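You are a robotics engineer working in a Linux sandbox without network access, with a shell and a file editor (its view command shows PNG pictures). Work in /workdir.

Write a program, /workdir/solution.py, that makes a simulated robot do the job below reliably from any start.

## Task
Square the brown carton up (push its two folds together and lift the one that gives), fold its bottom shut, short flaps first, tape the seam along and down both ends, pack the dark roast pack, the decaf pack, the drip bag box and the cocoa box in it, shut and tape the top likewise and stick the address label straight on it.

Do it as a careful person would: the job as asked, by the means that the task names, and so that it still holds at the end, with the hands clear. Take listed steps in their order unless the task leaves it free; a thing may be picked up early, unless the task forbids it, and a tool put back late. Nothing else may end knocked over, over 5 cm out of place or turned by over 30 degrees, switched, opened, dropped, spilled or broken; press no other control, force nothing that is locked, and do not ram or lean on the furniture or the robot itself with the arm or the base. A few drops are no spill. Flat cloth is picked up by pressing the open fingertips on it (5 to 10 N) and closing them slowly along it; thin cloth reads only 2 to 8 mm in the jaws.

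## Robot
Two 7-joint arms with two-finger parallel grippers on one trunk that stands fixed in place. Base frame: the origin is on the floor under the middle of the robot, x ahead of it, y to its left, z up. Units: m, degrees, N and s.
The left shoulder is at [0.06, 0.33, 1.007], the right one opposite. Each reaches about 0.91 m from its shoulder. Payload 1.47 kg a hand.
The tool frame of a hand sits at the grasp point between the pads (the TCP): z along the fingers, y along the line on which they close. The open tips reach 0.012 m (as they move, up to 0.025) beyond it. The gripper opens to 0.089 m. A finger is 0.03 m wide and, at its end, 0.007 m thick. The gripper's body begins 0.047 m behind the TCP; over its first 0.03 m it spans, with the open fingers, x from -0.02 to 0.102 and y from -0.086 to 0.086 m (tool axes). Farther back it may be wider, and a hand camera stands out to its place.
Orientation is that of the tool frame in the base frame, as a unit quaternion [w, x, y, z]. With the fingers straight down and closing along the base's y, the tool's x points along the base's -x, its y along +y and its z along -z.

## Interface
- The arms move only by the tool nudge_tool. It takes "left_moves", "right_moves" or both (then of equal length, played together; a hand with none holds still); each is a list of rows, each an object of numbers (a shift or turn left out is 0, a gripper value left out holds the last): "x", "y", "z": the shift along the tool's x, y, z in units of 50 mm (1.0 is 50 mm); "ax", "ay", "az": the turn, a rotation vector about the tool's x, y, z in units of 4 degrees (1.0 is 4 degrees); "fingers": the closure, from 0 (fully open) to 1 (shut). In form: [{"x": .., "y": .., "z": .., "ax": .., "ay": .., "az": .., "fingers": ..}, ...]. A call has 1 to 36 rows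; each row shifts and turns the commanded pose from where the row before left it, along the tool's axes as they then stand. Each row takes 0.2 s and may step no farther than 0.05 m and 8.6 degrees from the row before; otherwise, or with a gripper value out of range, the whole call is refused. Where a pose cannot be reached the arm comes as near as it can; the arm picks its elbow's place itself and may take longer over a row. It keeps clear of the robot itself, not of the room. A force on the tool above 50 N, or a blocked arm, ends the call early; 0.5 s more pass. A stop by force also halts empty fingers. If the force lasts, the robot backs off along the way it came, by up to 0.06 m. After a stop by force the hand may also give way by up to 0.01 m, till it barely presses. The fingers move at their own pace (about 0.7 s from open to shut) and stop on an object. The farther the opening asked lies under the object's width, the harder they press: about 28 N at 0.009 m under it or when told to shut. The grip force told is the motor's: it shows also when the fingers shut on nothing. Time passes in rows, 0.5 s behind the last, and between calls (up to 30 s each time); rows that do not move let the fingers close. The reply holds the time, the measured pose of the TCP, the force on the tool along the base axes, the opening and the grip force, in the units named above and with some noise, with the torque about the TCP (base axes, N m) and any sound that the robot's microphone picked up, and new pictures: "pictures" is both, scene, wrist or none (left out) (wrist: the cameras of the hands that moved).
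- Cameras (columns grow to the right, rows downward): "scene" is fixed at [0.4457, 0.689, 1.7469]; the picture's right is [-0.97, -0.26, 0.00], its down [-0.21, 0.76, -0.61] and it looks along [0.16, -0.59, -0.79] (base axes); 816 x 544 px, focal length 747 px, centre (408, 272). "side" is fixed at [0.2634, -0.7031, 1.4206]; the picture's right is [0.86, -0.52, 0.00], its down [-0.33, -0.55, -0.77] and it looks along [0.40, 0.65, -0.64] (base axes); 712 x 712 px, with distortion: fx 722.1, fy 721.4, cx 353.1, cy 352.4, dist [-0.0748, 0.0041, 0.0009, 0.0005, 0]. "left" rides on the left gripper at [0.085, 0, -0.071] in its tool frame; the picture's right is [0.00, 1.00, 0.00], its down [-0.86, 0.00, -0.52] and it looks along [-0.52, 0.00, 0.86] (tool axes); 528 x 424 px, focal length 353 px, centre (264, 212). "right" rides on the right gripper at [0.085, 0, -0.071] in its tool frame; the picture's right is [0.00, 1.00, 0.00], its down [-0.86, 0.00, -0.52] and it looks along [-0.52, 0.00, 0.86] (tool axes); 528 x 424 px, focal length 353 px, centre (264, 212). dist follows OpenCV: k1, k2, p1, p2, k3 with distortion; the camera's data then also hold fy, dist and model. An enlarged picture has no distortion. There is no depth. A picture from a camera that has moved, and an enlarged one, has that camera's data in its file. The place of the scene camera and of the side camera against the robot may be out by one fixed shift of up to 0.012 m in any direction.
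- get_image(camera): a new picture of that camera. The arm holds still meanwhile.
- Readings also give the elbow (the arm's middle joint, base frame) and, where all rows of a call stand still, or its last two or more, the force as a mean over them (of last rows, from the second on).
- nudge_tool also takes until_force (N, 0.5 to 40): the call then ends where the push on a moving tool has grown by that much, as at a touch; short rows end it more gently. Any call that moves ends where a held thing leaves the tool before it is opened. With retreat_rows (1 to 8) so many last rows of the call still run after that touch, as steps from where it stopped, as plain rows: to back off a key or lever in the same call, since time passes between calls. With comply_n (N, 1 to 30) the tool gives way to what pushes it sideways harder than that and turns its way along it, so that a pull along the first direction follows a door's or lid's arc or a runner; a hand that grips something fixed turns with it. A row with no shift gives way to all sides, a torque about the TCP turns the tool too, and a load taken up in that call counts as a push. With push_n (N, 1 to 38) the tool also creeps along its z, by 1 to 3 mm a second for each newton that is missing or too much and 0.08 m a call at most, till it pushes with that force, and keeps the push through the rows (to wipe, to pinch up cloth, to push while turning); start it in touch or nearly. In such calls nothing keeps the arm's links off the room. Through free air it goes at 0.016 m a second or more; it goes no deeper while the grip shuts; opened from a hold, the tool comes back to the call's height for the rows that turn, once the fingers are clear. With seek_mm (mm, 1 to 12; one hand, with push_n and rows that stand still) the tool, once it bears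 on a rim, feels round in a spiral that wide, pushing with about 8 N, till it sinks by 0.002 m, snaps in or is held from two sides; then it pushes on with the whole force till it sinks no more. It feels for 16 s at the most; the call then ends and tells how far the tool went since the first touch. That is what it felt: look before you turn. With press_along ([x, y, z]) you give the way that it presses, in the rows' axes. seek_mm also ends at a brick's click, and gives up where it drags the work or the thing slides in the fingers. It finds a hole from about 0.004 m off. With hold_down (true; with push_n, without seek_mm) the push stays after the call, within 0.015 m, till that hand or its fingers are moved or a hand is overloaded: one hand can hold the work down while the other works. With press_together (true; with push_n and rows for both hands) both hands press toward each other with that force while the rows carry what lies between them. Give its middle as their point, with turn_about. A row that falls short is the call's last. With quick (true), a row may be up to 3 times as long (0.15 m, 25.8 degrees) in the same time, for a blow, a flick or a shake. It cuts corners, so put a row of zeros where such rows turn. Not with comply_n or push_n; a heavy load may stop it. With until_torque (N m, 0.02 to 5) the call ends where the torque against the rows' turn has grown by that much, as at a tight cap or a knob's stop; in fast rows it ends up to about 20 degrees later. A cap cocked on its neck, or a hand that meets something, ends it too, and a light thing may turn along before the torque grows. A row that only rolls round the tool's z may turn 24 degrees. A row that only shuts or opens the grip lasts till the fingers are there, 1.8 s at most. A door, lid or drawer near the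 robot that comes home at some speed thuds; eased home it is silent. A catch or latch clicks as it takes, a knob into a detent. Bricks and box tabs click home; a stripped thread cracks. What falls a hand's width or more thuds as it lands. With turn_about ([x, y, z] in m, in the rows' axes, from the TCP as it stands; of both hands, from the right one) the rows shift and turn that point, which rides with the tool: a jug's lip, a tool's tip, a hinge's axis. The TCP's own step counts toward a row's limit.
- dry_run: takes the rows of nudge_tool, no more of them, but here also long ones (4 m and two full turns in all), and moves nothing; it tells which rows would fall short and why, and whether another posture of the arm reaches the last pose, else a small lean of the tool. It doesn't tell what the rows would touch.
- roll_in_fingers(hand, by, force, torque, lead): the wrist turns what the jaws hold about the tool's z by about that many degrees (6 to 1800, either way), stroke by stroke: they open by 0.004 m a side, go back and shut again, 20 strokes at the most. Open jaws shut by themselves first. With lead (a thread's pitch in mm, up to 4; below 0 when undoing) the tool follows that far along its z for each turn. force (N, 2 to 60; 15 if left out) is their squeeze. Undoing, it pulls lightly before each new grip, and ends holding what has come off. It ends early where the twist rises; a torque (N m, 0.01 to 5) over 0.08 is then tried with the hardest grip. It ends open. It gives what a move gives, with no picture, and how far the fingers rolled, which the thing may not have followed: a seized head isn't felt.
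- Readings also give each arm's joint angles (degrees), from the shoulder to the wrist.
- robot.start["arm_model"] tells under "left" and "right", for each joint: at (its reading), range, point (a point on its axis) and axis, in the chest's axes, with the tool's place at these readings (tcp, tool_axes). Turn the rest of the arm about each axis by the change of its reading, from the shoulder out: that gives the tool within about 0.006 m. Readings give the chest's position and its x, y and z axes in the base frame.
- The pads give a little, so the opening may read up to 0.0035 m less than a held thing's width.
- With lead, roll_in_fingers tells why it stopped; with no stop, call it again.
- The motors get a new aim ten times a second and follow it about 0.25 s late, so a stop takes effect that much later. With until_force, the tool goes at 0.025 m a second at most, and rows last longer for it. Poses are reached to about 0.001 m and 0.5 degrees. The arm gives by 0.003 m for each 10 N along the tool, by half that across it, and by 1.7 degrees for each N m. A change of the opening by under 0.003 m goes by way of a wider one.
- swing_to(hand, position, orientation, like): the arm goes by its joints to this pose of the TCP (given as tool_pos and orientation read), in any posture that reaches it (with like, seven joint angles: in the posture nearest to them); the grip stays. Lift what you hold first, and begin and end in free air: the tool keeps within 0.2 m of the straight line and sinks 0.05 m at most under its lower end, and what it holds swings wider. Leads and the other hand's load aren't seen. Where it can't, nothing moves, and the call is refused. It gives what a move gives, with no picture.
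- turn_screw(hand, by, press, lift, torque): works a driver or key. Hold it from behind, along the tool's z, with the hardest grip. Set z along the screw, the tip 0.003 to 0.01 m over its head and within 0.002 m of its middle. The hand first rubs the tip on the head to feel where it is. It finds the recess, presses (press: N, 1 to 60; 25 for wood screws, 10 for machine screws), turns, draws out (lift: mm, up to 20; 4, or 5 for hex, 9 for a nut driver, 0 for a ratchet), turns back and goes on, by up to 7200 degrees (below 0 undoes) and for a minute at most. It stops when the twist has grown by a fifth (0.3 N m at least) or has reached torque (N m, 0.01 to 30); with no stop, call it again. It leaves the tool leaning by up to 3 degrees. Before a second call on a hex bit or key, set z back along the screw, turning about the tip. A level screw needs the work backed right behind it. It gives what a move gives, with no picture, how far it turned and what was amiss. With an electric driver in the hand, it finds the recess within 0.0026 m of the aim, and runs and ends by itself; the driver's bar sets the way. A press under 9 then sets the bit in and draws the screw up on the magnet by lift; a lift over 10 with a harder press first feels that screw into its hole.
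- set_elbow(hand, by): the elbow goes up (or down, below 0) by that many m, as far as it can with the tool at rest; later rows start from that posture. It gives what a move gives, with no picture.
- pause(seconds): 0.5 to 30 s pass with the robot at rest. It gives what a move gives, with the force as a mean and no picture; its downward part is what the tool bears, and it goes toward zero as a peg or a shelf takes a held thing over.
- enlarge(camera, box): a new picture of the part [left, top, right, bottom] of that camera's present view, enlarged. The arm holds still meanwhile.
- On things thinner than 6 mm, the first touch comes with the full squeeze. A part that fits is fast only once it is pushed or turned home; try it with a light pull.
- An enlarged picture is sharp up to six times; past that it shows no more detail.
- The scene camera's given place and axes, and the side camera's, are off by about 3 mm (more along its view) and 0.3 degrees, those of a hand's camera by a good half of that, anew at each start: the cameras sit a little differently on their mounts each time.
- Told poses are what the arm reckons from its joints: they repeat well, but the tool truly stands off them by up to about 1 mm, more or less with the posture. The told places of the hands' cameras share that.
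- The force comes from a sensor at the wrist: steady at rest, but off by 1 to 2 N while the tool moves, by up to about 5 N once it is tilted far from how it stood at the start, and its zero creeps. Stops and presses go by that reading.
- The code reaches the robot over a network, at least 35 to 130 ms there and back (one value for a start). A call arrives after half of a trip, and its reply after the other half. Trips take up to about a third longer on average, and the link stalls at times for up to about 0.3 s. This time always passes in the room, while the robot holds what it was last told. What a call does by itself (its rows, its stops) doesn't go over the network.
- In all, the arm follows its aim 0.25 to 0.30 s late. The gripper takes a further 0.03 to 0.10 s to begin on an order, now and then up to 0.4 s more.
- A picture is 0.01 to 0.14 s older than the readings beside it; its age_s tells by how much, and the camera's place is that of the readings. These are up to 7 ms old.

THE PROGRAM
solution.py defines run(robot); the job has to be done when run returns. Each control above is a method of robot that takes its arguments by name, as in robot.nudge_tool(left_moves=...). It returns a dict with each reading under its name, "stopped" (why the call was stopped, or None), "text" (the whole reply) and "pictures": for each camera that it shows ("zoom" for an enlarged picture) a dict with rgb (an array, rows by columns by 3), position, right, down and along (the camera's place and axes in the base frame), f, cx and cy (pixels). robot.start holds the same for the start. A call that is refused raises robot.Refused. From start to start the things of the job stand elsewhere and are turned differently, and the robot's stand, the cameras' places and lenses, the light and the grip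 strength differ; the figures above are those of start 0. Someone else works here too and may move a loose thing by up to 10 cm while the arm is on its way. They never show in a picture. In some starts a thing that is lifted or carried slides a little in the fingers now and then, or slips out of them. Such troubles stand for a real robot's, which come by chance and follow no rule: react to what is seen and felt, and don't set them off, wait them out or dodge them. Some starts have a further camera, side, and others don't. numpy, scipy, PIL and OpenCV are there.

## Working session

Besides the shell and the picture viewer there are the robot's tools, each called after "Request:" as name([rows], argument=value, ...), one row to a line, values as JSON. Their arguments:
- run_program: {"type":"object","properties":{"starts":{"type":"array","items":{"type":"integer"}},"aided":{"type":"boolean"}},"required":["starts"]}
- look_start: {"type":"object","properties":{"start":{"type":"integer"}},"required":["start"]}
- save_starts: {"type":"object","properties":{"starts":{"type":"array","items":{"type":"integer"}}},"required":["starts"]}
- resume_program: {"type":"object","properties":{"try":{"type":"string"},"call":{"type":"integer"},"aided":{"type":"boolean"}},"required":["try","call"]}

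Start 0 reads:
clock: 0.0
left_tool_pos: [0.4607, 0.6566, 1.0197]
left_orientation: [0.0, 0.0, 1.0, 0.001]
left_wrist_force: [0.0, 0.0, 0.0]
left_wrist_torque: [0.0, 0.0, 0.0]
left_width: 0.0888
left_finger_force: 0.1
left_joint angles: [-26.7, 7.7, -13.5, 99.2, 1.8, 73.3, 139.4]
left_elbow: [0.1349, 0.3809, 1.2899]
right_tool_pos: [0.4204, -0.1926, 1.0822]
right_orientation: [0.001, 0.0, 1.0, 0.0]
right_wrist_force: [0.0, 0.0, 0.0]
right_wrist_torque: [0.0, 0.0, 0.0]
right_width: 0.0888
right_finger_force: 0.0
right_joint angles: [81.5, -29.3, -46.4, 115.4, -20.8, 86.0, -139.5]
right_elbow: [0.0811, -0.446, 1.2801]
chest position: [-0.0, -0.0001, 1.0071]
chest axes: [[1.0, -0.0004, 0.0], [0.0004, 1.0, 0.0], [0.0, 0.0, 1.0]]
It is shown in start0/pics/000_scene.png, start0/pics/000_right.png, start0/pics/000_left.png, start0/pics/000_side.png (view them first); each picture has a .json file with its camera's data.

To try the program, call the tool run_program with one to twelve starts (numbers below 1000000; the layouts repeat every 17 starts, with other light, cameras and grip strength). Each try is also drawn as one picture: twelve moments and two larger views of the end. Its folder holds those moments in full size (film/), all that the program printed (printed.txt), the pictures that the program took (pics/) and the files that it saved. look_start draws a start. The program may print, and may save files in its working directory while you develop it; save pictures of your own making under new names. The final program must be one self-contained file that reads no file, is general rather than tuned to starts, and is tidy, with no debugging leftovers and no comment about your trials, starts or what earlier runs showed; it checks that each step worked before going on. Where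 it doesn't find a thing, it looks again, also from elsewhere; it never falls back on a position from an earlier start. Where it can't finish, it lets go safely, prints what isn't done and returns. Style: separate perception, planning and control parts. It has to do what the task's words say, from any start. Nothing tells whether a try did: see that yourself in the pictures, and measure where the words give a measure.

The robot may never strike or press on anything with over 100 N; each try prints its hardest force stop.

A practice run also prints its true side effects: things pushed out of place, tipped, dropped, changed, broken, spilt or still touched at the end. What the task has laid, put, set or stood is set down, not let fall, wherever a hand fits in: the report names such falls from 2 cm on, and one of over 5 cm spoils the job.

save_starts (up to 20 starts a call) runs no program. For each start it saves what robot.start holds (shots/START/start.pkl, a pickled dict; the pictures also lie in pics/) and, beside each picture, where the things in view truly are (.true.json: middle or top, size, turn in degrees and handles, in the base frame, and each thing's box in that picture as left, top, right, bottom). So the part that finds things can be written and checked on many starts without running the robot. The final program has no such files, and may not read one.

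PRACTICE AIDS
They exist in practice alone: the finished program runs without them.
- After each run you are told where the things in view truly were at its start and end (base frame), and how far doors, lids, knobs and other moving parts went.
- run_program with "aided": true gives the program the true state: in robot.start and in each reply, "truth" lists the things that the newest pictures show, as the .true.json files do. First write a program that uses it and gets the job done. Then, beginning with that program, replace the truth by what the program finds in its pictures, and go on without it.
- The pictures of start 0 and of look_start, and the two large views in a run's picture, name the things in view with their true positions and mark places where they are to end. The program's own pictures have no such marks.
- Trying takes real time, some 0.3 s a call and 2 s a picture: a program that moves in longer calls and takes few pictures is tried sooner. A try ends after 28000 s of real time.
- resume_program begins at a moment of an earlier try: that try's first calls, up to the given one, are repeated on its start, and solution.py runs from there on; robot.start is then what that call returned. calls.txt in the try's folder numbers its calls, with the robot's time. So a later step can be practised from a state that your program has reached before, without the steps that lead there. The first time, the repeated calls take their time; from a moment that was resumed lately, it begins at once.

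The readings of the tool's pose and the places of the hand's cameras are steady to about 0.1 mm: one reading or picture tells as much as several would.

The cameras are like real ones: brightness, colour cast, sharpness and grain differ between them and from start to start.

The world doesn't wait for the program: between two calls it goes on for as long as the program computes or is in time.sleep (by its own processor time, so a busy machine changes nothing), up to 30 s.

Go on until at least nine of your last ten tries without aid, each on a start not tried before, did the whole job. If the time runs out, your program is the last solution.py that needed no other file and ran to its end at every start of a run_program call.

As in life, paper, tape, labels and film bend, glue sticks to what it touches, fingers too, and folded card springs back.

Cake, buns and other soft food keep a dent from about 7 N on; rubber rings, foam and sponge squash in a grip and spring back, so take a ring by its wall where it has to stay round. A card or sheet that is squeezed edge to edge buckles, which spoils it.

```bash
cd /workdir; ls -laR . | head -50; cat start0/pics/*.json; nproc; free -g; python3 -V
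```

```text
.:
total 16
drwxr-xr-x  4 agent agent 4096 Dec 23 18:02 .
drwxr-xr-x 22 root  root  4096 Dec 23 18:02 ..
drwxr-xr-x  2 agent agent 4096 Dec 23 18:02 pics
drwxr-xr-x  3 agent agent 4096 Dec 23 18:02 start0

./pics:
total 8
drwxr-xr-x 2 agent agent 4096 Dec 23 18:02 .
drwxr-xr-x 4 agent agent 4096 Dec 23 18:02 ..

./start0:
total 12
drwxr-xr-x 3 agent agent 4096 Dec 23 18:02 .
drwxr-xr-x 4 agent agent 4096 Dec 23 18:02 ..
drwxr-xr-x 2 agent agent 4096 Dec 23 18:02 pics

./start0/pics:
total 2024
drwxr-xr-x 2 agent agent   4096 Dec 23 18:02 .
drwxr-xr-x 3 agent agent   4096 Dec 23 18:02 ..
-rw-r--r-- 1 agent agent    192 Jan  1  1970 000_left.json
-rw-r--r-- 1 agent agent 309066 Jan  1  1970 000_left.png
-rw-r--r-- 1 agent agent    196 Jan  1  1970 000_right.json
-rw-r--r-- 1 agent agent 335385 Jan  1  1970 000_right.png
-rw-r--r-- 1 agent agent    197 Jan  1  1970 000_scene.json
-rw-r--r-- 1 agent agent 692983 Jan  1  1970 000_scene.png
-rw-r--r-- 1 agent agent    276 Jan  1  1970 000_side.json
-rw-r--r-- 1 agent agent 703231 Jan  1  1970 000_side.png
{"position": [0.3762, 0.6563, 1.0889], "right": [-0.0006, 1.0, 0.001], "down": [0.8557, -0.0, 0.5177], "along": [0.5177, 0.0012, -0.8557], "f": 352.8, "cx": 264.0, "cy": 212.0, "age_s": 0.109}{"position": [0.3348, -0.1926, 1.1518], "right": [-0.0007, 1.0, 0.0004], "down": [0.8549, 0.0005, 0.5187], "along": [0.5188, 0.0008, -0.8549], "f": 352.8, "cx": 264.0, "cy": 212.0, "age_s": 0.105}{"position": [0.4457, 0.689, 1.7469], "right": [-0.9654, -0.2609, 0.0], "down": [-0.2059, 0.7617, -0.6143], "along": [0.1603, -0.5931, -0.789], "f": 747.3, "cx": 408.0, "cy": 272.0, "age_s": 0.109}{"position": [0.2634, -0.7031, 1.4206], "right": [0.8558, -0.5174, 0.0], "down": [-0.333, -0.5509, -0.7653], "along": [0.3959, 0.6549, -0.6437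], "f": 722.1, "cx": 353.1, "cy": 352.4, "fy": 721.4, "dist": [-0.0748, 0.0041, 0.0009, 0.0005, 0], "model": "radial", "age_s": 0.096}2
               total        used        free      shared  buff/cache   available
Mem:               3           0           3           0           0           3
Swap:              0           0           0
Python 3.13.15
```

View /workdir/start0/pics/000_scene.png

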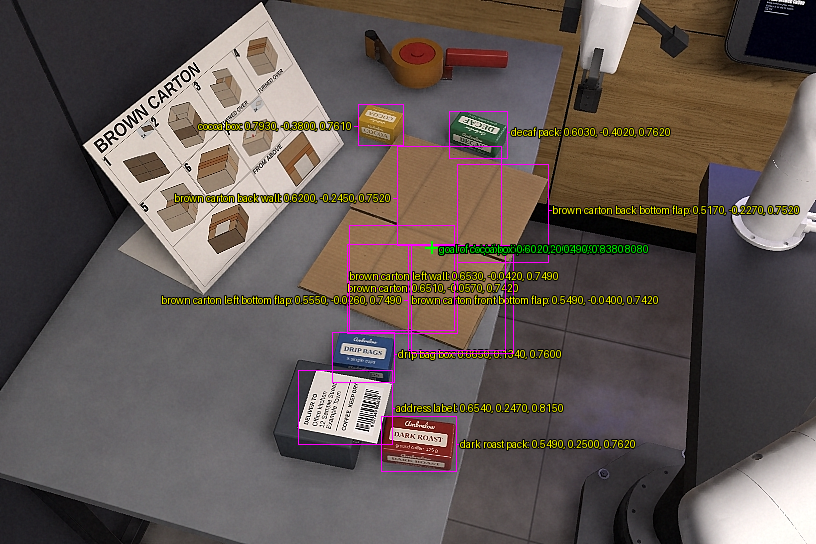

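View /workdir/start0/pics/000_side.png

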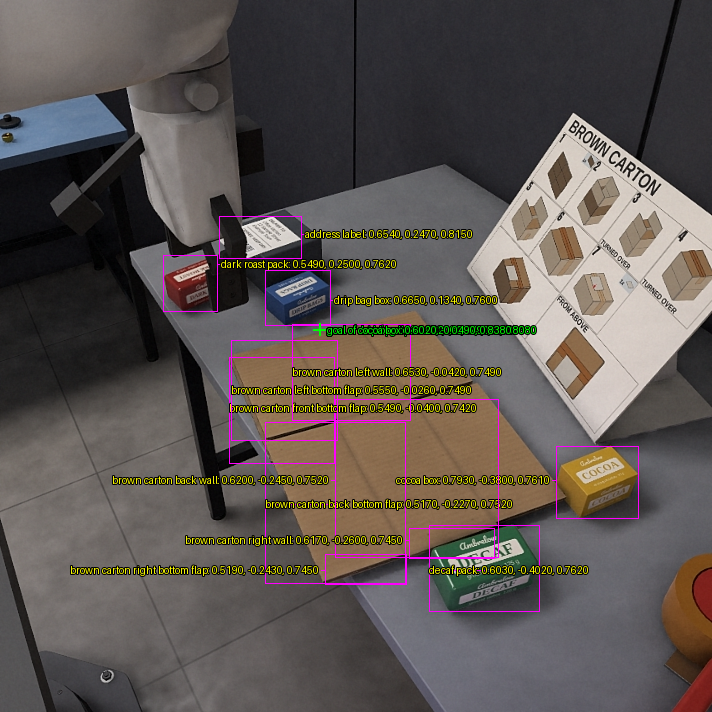

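View /workdir/start0/pics/000_left.png

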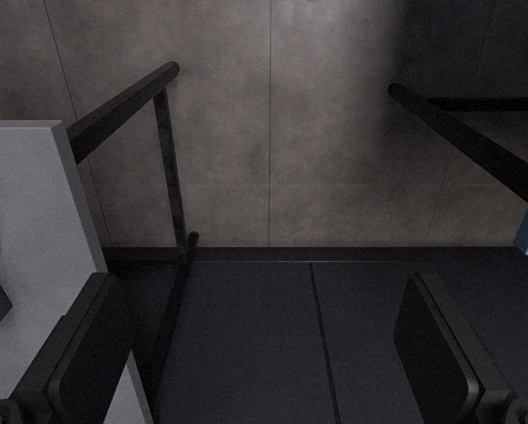

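View /workdir/start0/pics/000_right.png

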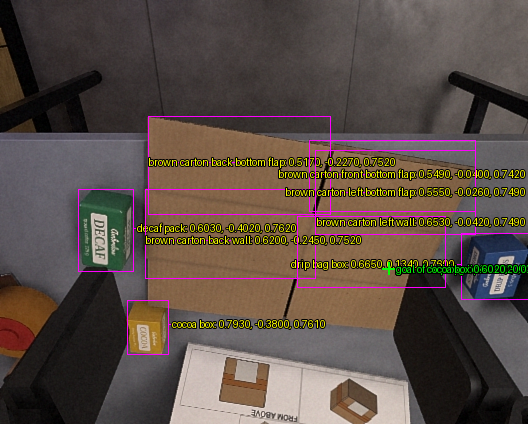

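Request:
save_starts(starts=[0,1,2,3,4,5,6,7,8,9,10,11,12,13,14,15,16])

```text
shots/0: start.pkl, pics/000_scene.true.json, pics/000_right.true.json, pics/000_left.true.json, pics/000_side.true.json
shots/1: start.pkl, pics/000_scene.true.json, pics/000_right.true.json, pics/000_left.true.json, pics/000_side.true.json
shots/2: start.pkl, pics/000_scene.true.json, pics/000_right.true.json, pics/000_left.true.json, pics/000_side.true.json
shots/3: start.pkl, pics/000_scene.true.json, pics/000_right.true.json, pics/000_left.true.json, pics/000_side.true.json
shots/4: start.pkl, pics/000_scene.true.json, pics/000_right.true.json, pics/000_left.true.json, pics/000_side.true.json
shots/5: start.pkl, pics/000_scene.true.json, pics/000_right.true.json, pics/000_left.true.json, pics/000_side.true.json
shots/6: start.pkl, pics/000_scene.true.json, pics/000_right.true.json, pics/000_left.true.json, pics/000_side.true.json
shots/7: start.pkl, pics/000_scene.true.json, pics/000_right.true.json, pics/000_left.true.json, pics/000_side.true.json
shots/8: start.pkl, pics/000_scene.true.json, pics/000_right.true.json, pics/000_left.true.json, pics/000_side.true.json
shots/9: start.pkl, pics/000_scene.true.json, pics/000_right.true.json, pics/000_left.true.json, pics/000_side.true.json
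shots/10: start.pkl, pics/000_scene.true.json, pics/000_right.true.json, pics/000_left.true.json, pics/000_side.true.json
shots/11: start.pkl, pics/000_scene.true.json, pics/000_right.true.json, pics/000_left.true.json, pics/000_side.true.json
shots/12: start.pkl, pics/000_scene.true.json, pics/000_right.true.json, pics/000_left.true.json, pics/000_side.true.json
shots/13: start.pkl, pics/000_scene.true.json, pics/000_right.true.json, pics/000_left.true.json, pics/000_side.true.json
shots/14: start.pkl, pics/000_scene.true.json, pics/000_right.true.json, pics/000_left.true.json, pics/000_side.true.json
shots/15: start.pkl, pics/000_scene.true.json, pics/000_right.true.json, pics/000_left.true.json, pics/000_side.true.json
shots/16: start.pkl, pics/000_scene.true.json, pics/000_right.true.json, pics/000_left.true.json, pics/000_side.true.json
```

```bash
cd /workdir; ls shots/0 shots/0/pics; cat shots/0/pics/000_scene.true.json; echo; python3 -c "
import pickle,pprint
d=pickle.load(open('shots/0/start.pkl','rb'))
for k,v in d.items():
    if k=='pictures':
        for c,p in v.items(): print(c,{a:(b.shape if hasattr(b,'shape') else b) for a,b in p.items()})
    else: print(k,':',v)
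"; pip list 2>/dev/null
```

```text
shots/0:
pics
start.pkl

shots/0/pics:
000_left.json
000_left.png
000_left.true.json
000_right.json
000_right.png
000_right.true.json
000_scene.json
000_scene.png
000_scene.true.json
000_side.json
000_side.png
000_side.true.json
{"time_s": 0.0, "things": [{"name": "brown carton", "centre": [0.651, -0.057, 0.742], "size": [0.22, 0.111, 0.004], "yaw": -100.0, "tilt": 0, "foot_top_z": [0.74, 0.743], "box": [347, 244, 457, 333]}, {"name": "dark roast pack", "centre": [0.549, 0.25, 0.762], "size": [0.1, 0.055, 0.044], "yaw": -173.0, "tilt": 0, "foot_top_z": [0.74, 0.784], "box": [381, 416, 456, 471]}, {"name": "brown carton inside", "top": [0.602, -0.049, 0.838], "size": [0.208, 0.178], "yaw": -100.0}, {"name": "decaf pack", "centre": [0.603, -0.402, 0.762], "size": [0.1, 0.055, 0.044], "yaw": -12.0, "tilt": 0, "foot_top_z": [0.74, 0.784], "box": [449, 111, 507, 158]}, {"name": "drip bag box", "centre": [0.665, 0.134, 0.76], "size": [0.085, 0.055, 0.04], "yaw": -173.0, "tilt": 0, "foot_top_z": [0.74, 0.78], "box": [332, 332, 394, 382]}, {"name": "cocoa box", "centre": [0.793, -0.38, 0.761], "size": [0.075, 0.05, 0.042], "yaw": -6.0, "tilt": 0, "foot_top_z": [0.74, 0.782], "box": [358, 104, 403, 145]}, {"name": "address label", "centre": [0.654, 0.247, 0.815], "size": [0.092, 0.11, 0.0], "yaw": -86.0, "tilt": 0, "foot_top_z": [0.814, 0.816], "box": [298, 370, 392, 444]}, {"name": "brown carton back bottom flap", "centre": [0.517, -0.227, 0.752], "handles": [[0.472, -0.256, 0.752]], "moves": "turns", "axis": [-0.17, -0.99, 0.0], "pivot": [0.565, -0.235, 0.752], "now": 0.0, "shut_open": [90.0, 0.0], "box": [457, 164, 548, 262]}, {"name": "brown carton right bottom flap", "centre": [0.519, -0.243, 0.745], "handles": [[0.484, -0.206, 0.744]], "moves":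 "turns", "axis": [0.17, 0.99, -0.03], "pivot": [0.566, -0.251, 0.745], "now": -0.0, "shut_open": [90.0, 0.0]}, {"name": "brown carton back wall", "centre": [0.62, -0.245, 0.752], "moves": "turns", "axis": [-0.99, 0.17, 0.0], "pivot": [0.601, -0.353, 0.75], "now": 178.0, "shut_open": [90.0, 0.0], "box": [397, 146, 501, 245]}, {"name": "brown carton front bottom flap", "centre": [0.549, -0.04, 0.742], "handles": [[0.515, 0.002, 0.742]], "moves": "turns", "axis": [0.17, 0.99, 0.0], "pivot": [0.596, -0.048, 0.742], "now": 0.0, "shut_open": [90.0, 0.0], "box": [411, 245, 513, 353]}, {"name": "brown carton right wall", "centre": [0.617, -0.26, 0.745], "moves": "turns", "axis": [-0.99, 0.17, 0.0], "pivot": [0.633, -0.166, 0.743], "now": 2.0, "shut_open": [90.0, 0.0]}, {"name": "brown carton left bottom flap", "centre": [0.555, -0.026, 0.749], "handles": [[0.511, -0.05, 0.75]], "moves": "turns", "axis": [-0.17, -0.99, 0.03], "pivot": [0.602, -0.034, 0.749], "now": 0.0, "shut_open": [90.0, 0.0], "box": [408, 245, 505, 350]}, {"name": "brown carton left wall", "centre": [0.653, -0.042, 0.749], "moves": "turns", "axis": [-0.99, 0.17, 0.0], "pivot": [0.638, -0.136, 0.751], "now": 2.0, "shut_open": [90.0, 0.0], "box": [349, 225, 454, 330]}]}
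stopped : None
text : clock: 0.0
left_tool_pos: [0.4607, 0.6566, 1.0197]
left_orientation: [0.0, 0.0, 1.0, 0.001]
left_wrist_force: [0.0, 0.0, 0.0]
left_wrist_torque: [0.0, 0.0, 0.0]
left_width: 0.0888
left_finger_force: 0.1
left_joint angles: [-26.7, 7.7, -13.5, 99.2, 1.8, 73.3, 139.4]
left_elbow: [0.1349, 0.3809, 1.2899]
right_tool_pos: [0.4204, -0.1926, 1.0822]
right_orientation: [0.001, 0.0, 1.0, 0.0]
right_wrist_force: [0.0, 0.0, 0.0]
right_wrist_torque: [0.0, 0.0, 0.0]
right_width: 0.0888
right_finger_force: 0.0
right_joint angles: [81.5, -29.3, -46.4, 115.4, -20.8, 86.0, -139.5]
right_elbow: [0.0811, -0.446, 1.2801]
chest position: [-0.0, -0.0001, 1.0071]
chest axes: [[1.0, -0.0004, 0.0], [0.0004, 1.0, 0.0], [0.0, 0.0, 1.0]]
clock : 0.0
left_tool_pos : [0.4607, 0.6566, 1.0197]
left_orientation : [0.0, 0.0, 1.0, 0.001]
left_wrist_force : [0.0, 0.0, 0.0]
left_wrist_torque : [0.0, 0.0, 0.0]
left_width : 0.0888
left_finger_force : 0.1
left_joint angles : [-26.7, 7.7, -13.5, 99.2, 1.8, 73.3, 139.4]
left_elbow : [0.1349, 0.3809, 1.2899]
right_tool_pos : [0.4204, -0.1926, 1.0822]
right_orientation : [0.001, 0.0, 1.0, 0.0]
right_wrist_force : [0.0, 0.0, 0.0]
right_wrist_torque : [0.0, 0.0, 0.0]
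right_width : 0.0888
right_finger_force : 0.0
right_joint angles : [81.5, -29.3, -46.4, 115.4, -20.8, 86.0, -139.5]
right_elbow : [0.0811, -0.446, 1.2801]
chest position : [-0.0, -0.0001, 1.0071]
chest axes : [[1.0, -0.0004, 0.0], [0.0004, 1.0, 0.0], [0.0, 0.0, 1.0]]
scene {'position': (3,), 'right': (3,), 'down': (3,), 'along': (3,), 'f': 747.3, 'cx': 408.0, 'cy': 272.0, 'age_s': 0.109, 'rgb': (544, 816, 3)}
right {'position': (3,), 'right': (3,), 'down': (3,), 'along': (3,), 'f': 352.8, 'cx': 264.0, 'cy': 212.0, 'age_s': 0.105, 'rgb': (424, 528, 3)}
left {'position': (3,), 'right': (3,), 'down': (3,), 'along': (3,), 'f': 352.8, 'cx': 264.0, 'cy': 212.0, 'age_s': 0.109, 'rgb': (424, 528, 3)}
side {'position': (3,), 'right': (3,), 'down': (3,), 'along': (3,), 'f': 722.1, 'cx': 353.1, 'cy': 352.4, 'fy': 721.4, 'dist': (5,), 'model': 'radial', 'age_s': 0.096, 'rgb': (712, 712, 3)}
arm_model : {'left': {'at': [-26.67, 7.72, -13.49, 99.18, 1.83, 73.29, 139.44], 'range': [[-175.0, 175.0], [-116.0, 118.0], [-175.0, 175.0], [-3.0, 181.0], [-175.0, 175.0], [-95.0, 178.0], [-175.0, 175.0]], 'point': [[0.06, 0.33, 0.0], [0.06, 0.33, 0.0], [0.0952, 0.3477, 0.2903], [0.1349, 0.3813, 0.2835], [0.4026, 0.6072, 0.2594], [0.4026, 0.6072, 0.2594], [0.4603, 0.6567, 0.1624]], 'axis': [[0.0, 0.0, -1.0], [-0.4488, 0.8936, 0.0], [-0.12, -0.0603, -0.9909], [-0.643, 0.7653, 0.0313], [-0.7276, -0.6231, 0.287], [-0.6503, 0.7597, 0.0007], [0.0001, -0.0009, 1.0]], 'slides': [False, False, False, False, False, False, False], 'tcp': [0.4603, 0.6569, 0.0126], 'tool_axes': [[-1.0, -0.0001, 0.0001], [-0.0001, 1.0, 0.0009], [-0.0001, 0.0009, -1.0]]}, 'right': {'at': [81.52, -29.27, -46.4, 115.35, -20.83, 86.02, -139.49], 'range': [[-175.0, 175.0], [-116.0, 118.0], [-175.0, 175.0], [-3.0, 181.0], [-175.0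, 175.0], [-95.0, 178.0], [-175.0, 175.0]], 'point': [[0.06, -0.33, 0.0], [0.06, -0.33, 0.0], [0.0389, -0.4717, 0.2556], [0.0811, -0.4461, 0.2733], [0.3625, -0.2417, 0.322], [0.3625, -0.2417, 0.322], [0.4204, -0.1923, 0.2251]], 'axis': [[0.0, 0.0, 1.0], [-0.9891, 0.1474, 0.0], [-0.0721, -0.4836, 0.8723], [-0.5889, 0.7265, 0.3541], [0.7583, 0.6482, -0.0688], [-0.6498, 0.7601, -0.0007], [0.001, -0.0001, -1.0]], 'slides': [False, False, False, False, False, False, False], 'tcp': [0.4205, -0.1923, 0.0753], 'tool_axes': [[-1.0, -0.0004, -0.001], [-0.0004, 1.0, -0.0001], [0.001, -0.0001, -1.0]]}}
```

```bash
cd /workdir; python3 - <<'E'
import json,pickle,glob,numpy as np
for s in range(17):
    d=pickle.load(open(f'shots/{s}/start.pkl','rb'))
    T={}
    for f in glob.glob(f'shots/{s}/pics/*.true.json'):
        for t in json.load(open(f))['things']: T[t['name']]=t
    print('==',s,list(d['pictures']),d['left_tool_pos'],d['right_tool_pos'],d['chest position'],d['pictures']['scene']['position'],d['pictures']['scene']['f'], d['pictures'].get('side',{}).get('position'))
    for n,t in T.items():
        if 'size' in t: print('   ',n,t.get('centre',t.get('top')),t['size'],t['yaw'])
        elif 'wall' in n: print('   ',n,t['centre'],t['axis'],t['pivot'],t['now'])
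E
python3 -c "
import cv2,scipy,PIL,numpy;print(cv2.__version__,scipy.__version__,PIL.__version__,numpy.__version__)"; python3 -c "import matplotlib"; python3 -c "import mujoco"; which gcc g++
```

```text
== 0 ['scene', 'right', 'left', 'side'] [0.4607, 0.6566, 1.0197] [0.4204, -0.1926, 1.0822] [-0.0, -0.0001, 1.0071] [0.4457 0.689  1.7469] 747.3 [ 0.2634 -0.7031  1.4206]
    brown carton [0.651, -0.057, 0.742] [0.22, 0.111, 0.004] -100.0
    dark roast pack [0.549, 0.25, 0.762] [0.1, 0.055, 0.044] -173.0
    brown carton inside [0.602, -0.049, 0.838] [0.208, 0.178] -100.0
    decaf pack [0.603, -0.402, 0.762] [0.1, 0.055, 0.044] -12.0
    drip bag box [0.665, 0.134, 0.76] [0.085, 0.055, 0.04] -173.0
    cocoa box [0.793, -0.38, 0.761] [0.075, 0.05, 0.042] -6.0
    address label [0.654, 0.247, 0.815] [0.092, 0.11, 0.0] -86.0
    brown carton back wall [0.62, -0.245, 0.752] [-0.99, 0.17, 0.0] [0.601, -0.353, 0.75] 178.0
    brown carton right wall [0.617, -0.26, 0.745] [-0.99, 0.17, 0.0] [0.633, -0.166, 0.743] 2.0
    brown carton left wall [0.653, -0.042, 0.749] [-0.99, 0.17, 0.0] [0.638, -0.136, 0.751] 2.0
== 1 ['scene', 'right', 'left', 'side'] [0.4008, 0.2313, 1.0783] [0.446, -0.124, 1.0452] [0.0001, -0.0001, 1.007] [0.3257 0.7142 1.3982] 642.9 [0.0831 1.2944 1.8068]
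    brown carton [0.68, 0.035, 0.742] [0.22, 0.111, 0.004] -90.0
    dark roast pack [0.588, 0.385, 0.762] [0.1, 0.055, 0.044] -69.0
    brown carton inside [0.63, 0.035, 0.838] [0.208, 0.178] -90.0
    decaf pack [0.585, -0.332, 0.762] [0.1, 0.055, 0.044] -2.0
    drip bag box [0.543, 0.261, 0.76] [0.085, 0.055, 0.04] -33.0
    cocoa box [0.693, -0.322, 0.761] [0.075, 0.05, 0.042] -1.0
    address label [0.678, 0.335, 0.815] [0.092, 0.11, 0.0] -90.0
    brown carton back wall [0.68, -0.155, 0.752] [-1.0, 0.0, 0.0] [0.68, -0.265, 0.75] 178.0
    brown carton left wall [0.68, 0.05, 0.749] [-1.0, 0.0, 0.0] [0.68, -0.045, 0.751] 2.0
    label feeder [0.706, 0.335, 0.777] [0.12, 0.118, 0.075] -90.0
== 2 ['scene', 'right', 'left', 'side'] [0.446, 0.6733, 1.041] [0.3468, -0.6096, 1.0396] [0.0001, 0.0001, 1.0069] [0.9937 0.9296 1.5498] 700.0 [ 0.3165 -0.122   2.0206]
    brown carton [0.68, -0.015, 0.742] [0.22, 0.111, 0.004] -90.0
    dark roast pack [0.54, 0.241, 0.762] [0.1, 0.055, 0.044] -98.0
    brown carton inside [0.63, -0.015, 0.838] [0.208, 0.178] -90.0
    decaf pack [0.585, -0.382, 0.762] [0.1, 0.055, 0.044] -2.0
    drip bag box [0.715, 0.162, 0.76] [0.085, 0.055, 0.04] -3.0
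    cocoa box [0.741, -0.373, 0.761] [0.075, 0.05, 0.042] -12.0
    address label [0.678, 0.285, 0.815] [0.092, 0.11, 0.0] -90.0
== 3 ['scene', 'right', 'left', 'side'] [0.4172, 0.2004, 1.0688] [0.4469, -0.1197, 0.998] [-0.0001, 0.0002, 1.007] [0.6208 0.5938 1.5288] 651.0 [ 0.877  -0.5343  1.5291]
    brown carton [0.648, 0.022, 0.742] [0.22, 0.111, 0.004] -88.0
    dark roast pack [0.567, 0.272, 0.762] [0.1, 0.055, 0.044] -90.0
    brown carton inside [0.598, 0.02, 0.838] [0.208, 0.178] -88.0
    decaf pack [0.601, -0.317, 0.762] [0.1, 0.055, 0.044] -10.0
    drip bag box [0.706, 0.206, 0.76] [0.085, 0.055, 0.04] -176.0
    cocoa box [0.77, -0.325, 0.761] [0.075, 0.05, 0.042] -153.0
    address label [0.642, 0.326, 0.815] [0.092, 0.11, 0.0] -90.0
    brown carton back wall [0.654, -0.168, 0.752] [-1.0, -0.03, 0.0] [0.658, -0.278, 0.75] 178.0
    brown carton right wall [0.655, -0.183, 0.745] [-1.0, -0.03, 0.0] [0.652, -0.088, 0.743] 2.0
    brown carton left wall [0.647, 0.037, 0.749] [-1.0, -0.03, 0.0] [0.651, -0.058, 0.751] 2.0
== 4 ['scene', 'right', 'left', 'side'] [0.3075, 0.645, 1.0123] [0.3826, -0.0832, 1.0802] [0.0001, -0.0, 1.0071] [0.3363 0.9427 1.5045] 747.3 [ 0.2291 -0.5569  1.5036]
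    brown carton [0.694, 0.093, 0.742] [0.22, 0.111, 0.004] -105.0
    dark roast pack [0.621, 0.399, 0.762] [0.1, 0.055, 0.044] -149.0
    brown carton inside [0.646, 0.106, 0.838] [0.208, 0.178] -105.0
    decaf pack [0.562, -0.261, 0.762] [0.1, 0.055, 0.044] 10.0
    drip bag box [0.694, 0.271, 0.76] [0.085, 0.055, 0.04] -3.0
    cocoa box [0.763, -0.271, 0.761] [0.075, 0.05, 0.042] -11.0
    address label [0.758, 0.414, 0.815] [0.092, 0.11, 0.0] -120.0
    brown carton back wall [0.646, -0.091, 0.752] [-0.97, 0.25, 0.0] [0.618, -0.197, 0.75] 178.0
    brown carton right wall [0.642, -0.106, 0.745] [-0.97, 0.25, 0.0] [0.666, -0.013, 0.743] 2.0
== 5 ['scene', 'right', 'left', 'side'] [0.4513, 0.1019, 0.9928] [0.4141, -0.2067, 1.0612] [0.0, -0.0001, 1.007] [ 0.4314 -0.6854  1.5287] 558.4 [0.8317 0.4368 1.621 ]
    brown carton [0.641, -0.076, 0.742] [0.22, 0.111, 0.004] -97.0
    dark roast pack [0.542, 0.22, 0.762] [0.1, 0.055, 0.044] -98.0
    brown carton inside [0.592, -0.071, 0.838] [0.208, 0.178] -97.0
    decaf pack [0.588, -0.423, 0.762] [0.1, 0.055, 0.044] -7.0
    drip bag box [0.798, 0.073, 0.76] [0.085, 0.055, 0.04] 0.0
    cocoa box [0.696, -0.443, 0.761] [0.075, 0.05, 0.042] -1.0
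    address label [0.68, 0.266, 0.815] [0.092, 0.11, 0.0] -86.0
    brown carton left wall [0.643, -0.061, 0.749] [-0.99, 0.11, 0.0] [0.632, -0.156, 0.751] 2.0
    brown carton back wall [0.619, -0.265, 0.752] [-0.99, 0.11, 0.0] [0.607, -0.374, 0.75] 178.0
    label feeder [0.708, 0.267, 0.777] [0.12, 0.118, 0.075] -86.0
    brown carton right wall [0.617, -0.28, 0.745] [-0.99, 0.11, 0.0] [0.628, -0.186, 0.743] 2.0
== 6 ['scene', 'right', 'left', 'side'] [0.4296, 0.1711, 1.0477] [0.5174, -0.3269, 0.9965] [-0.0, -0.0, 1.007] [0.4572 0.4655 1.5425] 668.9 [1.0627 0.7658 1.6638]
    brown carton [0.68, -0.065, 0.742] [0.22, 0.111, 0.004] -90.0
    dark roast pack [0.547, 0.092, 0.762] [0.1, 0.055, 0.044] 17.0
    brown carton inside [0.63, -0.065, 0.838] [0.208, 0.178] -90.0
    decaf pack [0.585, -0.432, 0.762] [0.1, 0.055, 0.044] -2.0
    drip bag box [0.715, 0.112, 0.76] [0.085, 0.055, 0.04] -3.0
    cocoa box [0.71, -0.432, 0.761] [0.075, 0.05, 0.042] 2.0
    address label [0.678, 0.235, 0.815] [0.092, 0.11, 0.0] -90.0
    brown carton back wall [0.68, -0.255, 0.752] [-1.0, 0.0, 0.0] [0.68, -0.365, 0.75] 178.0
    red tape gun [0.689, -0.561, 0.769] [0.307, 0.125, 0.058] 10.0
    label feeder [0.706, 0.235, 0.777] [0.12, 0.118, 0.075] -90.0
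    brown carton left wall [0.68, -0.05, 0.749] [-1.0, 0.0, 0.0] [0.68, -0.145, 0.751] 2.0
== 7 ['scene', 'right', 'left', 'side'] [0.4177, 0.1982, 1.0662] [0.4521, -0.0992, 0.9935] [-0.0, 0.0, 1.0071] [ 0.5262 -0.5038  1.5881] 512.0 [0.8785 1.124  2.1511]
    brown carton [0.655, 0.1, 0.742] [0.22, 0.111, 0.004] -90.0
    dark roast pack [0.588, 0.28, 0.762] [0.1, 0.055, 0.044] -95.0
    brown carton inside [0.605, 0.099, 0.838] [0.208, 0.178] -90.0
    decaf pack [0.587, -0.27, 0.762] [0.1, 0.055, 0.044] -26.0
    drip bag box [0.876, 0.254, 0.76] [0.085, 0.055, 0.04] -134.0
    cocoa box [0.754, -0.317, 0.761] [0.075, 0.05, 0.042] -1.0
    address label [0.636, 0.43, 0.815] [0.092, 0.11, 0.0] -94.0
    brown carton back wall [0.655, -0.09, 0.752] [-1.0, 0.0, 0.0] [0.655, -0.2, 0.75] 178.0
    brown carton right wall [0.655, -0.106, 0.745] [-1.0, 0.0, 0.0] [0.655, -0.01, 0.743] 2.0
    brown carton left wall [0.654, 0.115, 0.749] [-1.0, 0.0, 0.0] [0.655, 0.02, 0.751] 2.0
== 8 ['scene', 'right', 'left', 'side'] [0.2893, 0.6586, 0.9965] [0.4588, -0.0614, 1.006] [0.0001, 0.0002, 1.0071] [0.6849 0.9042 1.6374] 705.1 [0.2523 1.3911 2.1634]
    brown carton [0.658, 0.144, 0.742] [0.22, 0.111, 0.004] -84.0
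    dark roast pack [0.593, 0.354, 0.762] [0.1, 0.055, 0.044] -29.0
    brown carton inside [0.609, 0.139, 0.838] [0.208, 0.178] -84.0
    decaf pack [0.58, -0.205, 0.762] [0.1, 0.055, 0.044] 21.0
    drip bag box [0.71, 0.32, 0.76] [0.085, 0.055, 0.04] 3.0
    cocoa box [0.715, -0.256, 0.761] [0.075, 0.05, 0.042] 83.0
    address label [0.728, 0.471, 0.815] [0.092, 0.11, 0.0] -120.0
    brown carton back wall [0.678, -0.045, 0.752] [-0.99, -0.1, 0.0] [0.689, -0.154, 0.75] 178.0
    brown carton left wall [0.657, 0.159, 0.749] [-0.99, -0.1, 0.0] [0.666, 0.065, 0.751] 2.0
== 9 ['scene', 'right', 'left', 'side'] [0.421, 0.1926, 1.0709] [0.4427, -0.1345, 1.0131] [0.0, 0.0001, 1.0069] [ 0.468  -0.619   1.4737] 553.6 [0.2937 0.6704 1.877 ]
    brown carton [0.68, 0.035, 0.742] [0.22, 0.111, 0.004] -90.0
    dark roast pack [0.563, 0.354, 0.762] [0.1, 0.055, 0.044] 164.0
    brown carton inside [0.63, 0.035, 0.838] [0.208, 0.178] -90.0
    decaf pack [0.585, -0.332, 0.762] [0.1, 0.055, 0.044] -2.0
    drip bag box [0.644, 0.202, 0.76] [0.085, 0.055, 0.04] -113.0
    cocoa box [0.727, -0.314, 0.761] [0.075, 0.05, 0.042] -87.0
    address label [0.678, 0.335, 0.815] [0.092, 0.11, 0.0] -90.0
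    brown carton back wall [0.68, -0.155, 0.752] [-1.0, 0.0, 0.0] [0.68, -0.265, 0.75] 178.0
    brown carton right wall [0.68, -0.17, 0.745] [-1.0, 0.0, 0.0] [0.68, -0.075, 0.743] 2.0
    brown carton left wall [0.68, 0.05, 0.749] [-1.0, 0.0, 0.0] [0.68, -0.045, 0.751] 2.0
== 10 ['scene', 'right', 'left', 'side'] [0.4128, 0.2098, 1.0452] [0.4196, -0.1959, 1.0655] [-0.0, -0.0, 1.007] [0.351  0.48   1.6305] 709.8 [0.1116 0.8706 2.2243]
    brown carton [0.669, 0.025, 0.742] [0.22, 0.111, 0.004] -88.0
    dark roast pack [0.588, 0.24, 0.762] [0.1, 0.055, 0.044] 144.0
    brown carton inside [0.619, 0.023, 0.838] [0.208, 0.178] -88.0
    decaf pack [0.592, -0.316, 0.762] [0.1, 0.055, 0.044] -1.0
    drip bag box [0.713, 0.191, 0.76] [0.085, 0.055, 0.04] -174.0
    cocoa box [0.711, -0.321, 0.761] [0.075, 0.05, 0.042] -16.0
    address label [0.804, 0.328, 0.815] [0.092, 0.11, 0.0] -75.0
    brown carton back wall [0.677, -0.164, 0.752] [-1.0, -0.04, 0.0] [0.682, -0.274, 0.75] 178.0
    brown carton left wall [0.668, 0.04, 0.749] [-1.0, -0.04, 0.0] [0.672, -0.055, 0.751] 2.0
== 11 ['scene', 'right', 'left', 'side'] [0.4104, 0.2146, 1.0545] [0.4321, -0.1653, 0.9936] [0.0, 0.0, 1.007] [ 0.491 -0.582  1.585] 592.2 [0.7235 0.5581 1.5487]
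    brown carton [0.669, -0.001, 0.742] [0.22, 0.111, 0.004] -90.0
    dark roast pack [0.701, 0.166, 0.762] [0.1, 0.055, 0.044] -173.0
    brown carton inside [0.619, -0.002, 0.838] [0.208, 0.178] -90.0
    decaf pack [0.595, -0.346, 0.762] [0.1, 0.055, 0.044] 3.0
    drip bag box [0.559, 0.186, 0.76] [0.085, 0.055, 0.04] 24.0
    cocoa box [0.75, -0.384, 0.761] [0.075, 0.05, 0.042] 13.0
    address label [0.685, 0.292, 0.815] [0.092, 0.11, 0.0] -70.0
    brown carton back wall [0.67, -0.191, 0.752] [-1.0, -0.01, 0.0] [0.671, -0.301, 0.75] 178.0
    brown carton right wall [0.67, -0.207, 0.745] [-1.0, -0.01, 0.0] [0.67, -0.111, 0.743] 2.0
    brown carton left wall [0.669, 0.014, 0.749] [-1.0, -0.01, 0.0] [0.669, -0.081, 0.751] 2.0
    label feeder [0.711, 0.301, 0.777] [0.12, 0.118, 0.075] -70.0
== 12 ['scene', 'right', 'left', 'side'] [0.3556, 0.6006, 1.0986] [0.5522, -0.2862, 1.0114] [0.0, 0.0001, 1.0069] [0.3343 0.7207 1.7074] 747.3 [0.0972 1.1625 2.2652]
    brown carton [0.64, -0.013, 0.742] [0.22, 0.111, 0.004] -83.0
    dark roast pack [0.645, 0.269, 0.762] [0.1, 0.055, 0.044] -136.0
    brown carton inside [0.591, -0.019, 0.838] [0.208, 0.178] -83.0
    decaf pack [0.637, -0.363, 0.762] [0.1, 0.055, 0.044] 1.0
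    drip bag box [0.891, 0.17, 0.76] [0.085, 0.055, 0.04] 95.0
    cocoa box [0.747, -0.352, 0.761] [0.075, 0.05, 0.042] 110.0
    address label [0.772, 0.304, 0.815] [0.092, 0.11, 0.0] -86.0
    brown carton back wall [0.663, -0.202, 0.752] [-0.99, -0.12, 0.0] [0.676, -0.311, 0.75] 178.0
    brown carton left wall [0.638, 0.002, 0.749] [-0.99, -0.12, 0.0] [0.65, -0.093, 0.751] 2.0
    red tape gun [0.751, -0.523, 0.769] [0.307, 0.125, 0.058] -13.0
== 13 ['scene', 'right', 'left', 'side'] [0.4574, 0.2615, 1.056] [0.4609, -0.6554, 1.0213] [0.0002, 0.0, 1.0072] [0.4044 0.4861 1.7002] 572.2 [0.981  0.6403 1.4885]
    brown carton [0.68, 0.035, 0.742] [0.22, 0.111, 0.004] -90.0
    dark roast pack [0.539, 0.235, 0.762] [0.1, 0.055, 0.044] 117.0
    brown carton inside [0.63, 0.035, 0.838] [0.208, 0.178] -90.0
    decaf pack [0.585, -0.332, 0.762] [0.1, 0.055, 0.044] -2.0
    drip bag box [0.591, 0.359, 0.76] [0.085, 0.055, 0.04] -90.0
    cocoa box [0.71, -0.332, 0.761] [0.075, 0.05, 0.042] 2.0
    address label [0.678, 0.335, 0.815] [0.092, 0.11, 0.0] -90.0
    label feeder [0.706, 0.335, 0.777] [0.12, 0.118, 0.075] -90.0
    red tape gun [0.689, -0.461, 0.769] [0.307, 0.125, 0.058] 10.0
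    brown carton left wall [0.68, 0.05, 0.749] [-1.0, 0.0, 0.0] [0.68, -0.045, 0.751] 2.0
== 14 ['scene', 'right', 'left', 'side'] [0.4513, 0.1022, 0.9965] [0.417, -0.2021, 1.0866] [-0.0, 0.0, 1.007] [ 0.3165 -0.6123  1.5402] 560.1 [0.2002 0.5501 1.3744]
    brown carton [0.683, -0.067, 0.742] [0.22, 0.111, 0.004] -99.0
    dark roast pack [0.584, 0.134, 0.762] [0.1, 0.055, 0.044] -53.0
    brown carton inside [0.634, -0.06, 0.838] [0.208, 0.178] -99.0
    decaf pack [0.597, -0.432, 0.762] [0.1, 0.055, 0.044] 10.0
    drip bag box [0.727, 0.116, 0.76] [0.085, 0.055, 0.04] 1.0
    cocoa box [0.752, -0.43, 0.761] [0.075, 0.05, 0.042] 143.0
    address label [0.736, 0.27, 0.815] [0.092, 0.11, 0.0] -118.0
    brown carton left wall [0.685, -0.052, 0.749] [-0.99, 0.16, 0.0] [0.67, -0.146, 0.751] 2.0
    label feeder [0.761, 0.256, 0.777] [0.12, 0.118, 0.075] -118.0
    brown carton back wall [0.653, -0.255, 0.752] [-0.99, 0.16, 0.0] [0.636, -0.364, 0.75] 178.0
    brown carton right wall [0.651, -0.27, 0.745] [-0.99, 0.16, 0.0] [0.665, -0.176, 0.743] 2.0
== 15 ['scene', 'right', 'left', 'side'] [0.3993, 0.2343, 1.0961] [0.4357, -0.1578, 1.0421] [-0.0, 0.0, 1.0069] [0.4143 0.656  1.5741] 618.9 [0.2263 1.1607 2.0959]
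    brown carton [0.647, 0.043, 0.742] [0.22, 0.111, 0.004] -91.0
    dark roast pack [0.567, 0.209, 0.762] [0.1, 0.055, 0.044] -4.0
    brown carton inside [0.597, 0.043, 0.838] [0.208, 0.178] -91.0
    decaf pack [0.584, -0.319, 0.762] [0.1, 0.055, 0.044] 175.0
    drip bag box [0.604, 0.36, 0.76] [0.085, 0.055, 0.04] 147.0
    cocoa box [0.762, -0.336, 0.761] [0.075, 0.05, 0.042] -10.0
    address label [0.786, 0.304, 0.815] [0.092, 0.11, 0.0] -75.0
    brown carton back wall [0.645, -0.147, 0.752] [-1.0, 0.01, 0.0] [0.644, -0.257, 0.75] 178.0
    brown carton left wall [0.647, 0.058, 0.749] [-1.0, 0.01, 0.0] [0.646, -0.037, 0.751] 2.0
== 16 ['scene', 'right', 'left', 'side'] [0.358, 0.5979, 1.0653] [0.432, -0.1664, 0.9947] [0.0, -0.0001, 1.0069] [ 0.616  -0.7212  1.6219] 596.9 [0.7287 0.8772 1.623 ]
    brown carton [0.678, -0.035, 0.742] [0.22, 0.111, 0.004] -94.0
    dark roast pack [0.615, 0.31, 0.762] [0.1, 0.055, 0.044] -143.0
    brown carton inside [0.629, -0.032, 0.838] [0.208, 0.178] -94.0
    decaf pack [0.641, -0.402, 0.762] [0.1, 0.055, 0.044] -14.0
    drip bag box [0.726, 0.149, 0.76] [0.085, 0.055, 0.04] 110.0
    cocoa box [0.858, -0.316, 0.761] [0.075, 0.05, 0.042] -26.0
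    address label [0.729, 0.314, 0.815] [0.092, 0.11, 0.0] -97.0
    brown carton back wall [0.665, -0.225, 0.752] [-1.0, 0.07, 0.0] [0.657, -0.334, 0.75] 178.0
    brown carton right wall [0.664, -0.24, 0.745] [-1.0, 0.07, 0.0] [0.671, -0.145, 0.743] 2.0
    brown carton left wall [0.679, -0.02, 0.749] [-1.0, 0.07, 0.0] [0.673, -0.115, 0.751] 2.0
4.12.0 1.16.1 12.3.0 2.3.5Traceback (most recent call last):
  File "<string>", line 1, in <module>
    import matplotlib
ModuleNotFoundError: No module named 'matplotlib'
which: no gcc in (/usr/local/sbin:/usr/local/bin:/usr/sbin:/usr/bin:/sbin:/bin)
which: no g++ in (/usr/local/sbin:/usr/local/bin:/usr/sbin:/usr/bin:/sbin:/bin)
```

```bash
cd /workdir; mkdir -p v; python3 - <<'E'
from PIL import Image
for k,grp in enumerate([range(0,6),range(6,12),range(12,17)]):
    W=Image.new('RGB',(816*2,544*3))
    for i,s in enumerate(grp):
        im=Image.open(f'shots/{s}/pics/000_scene.png'); W.paste(im,((i%2)*816,(i//2)*544))
    W.save(f'v/sc{k}.png')
E
```

```text
(no output)
```

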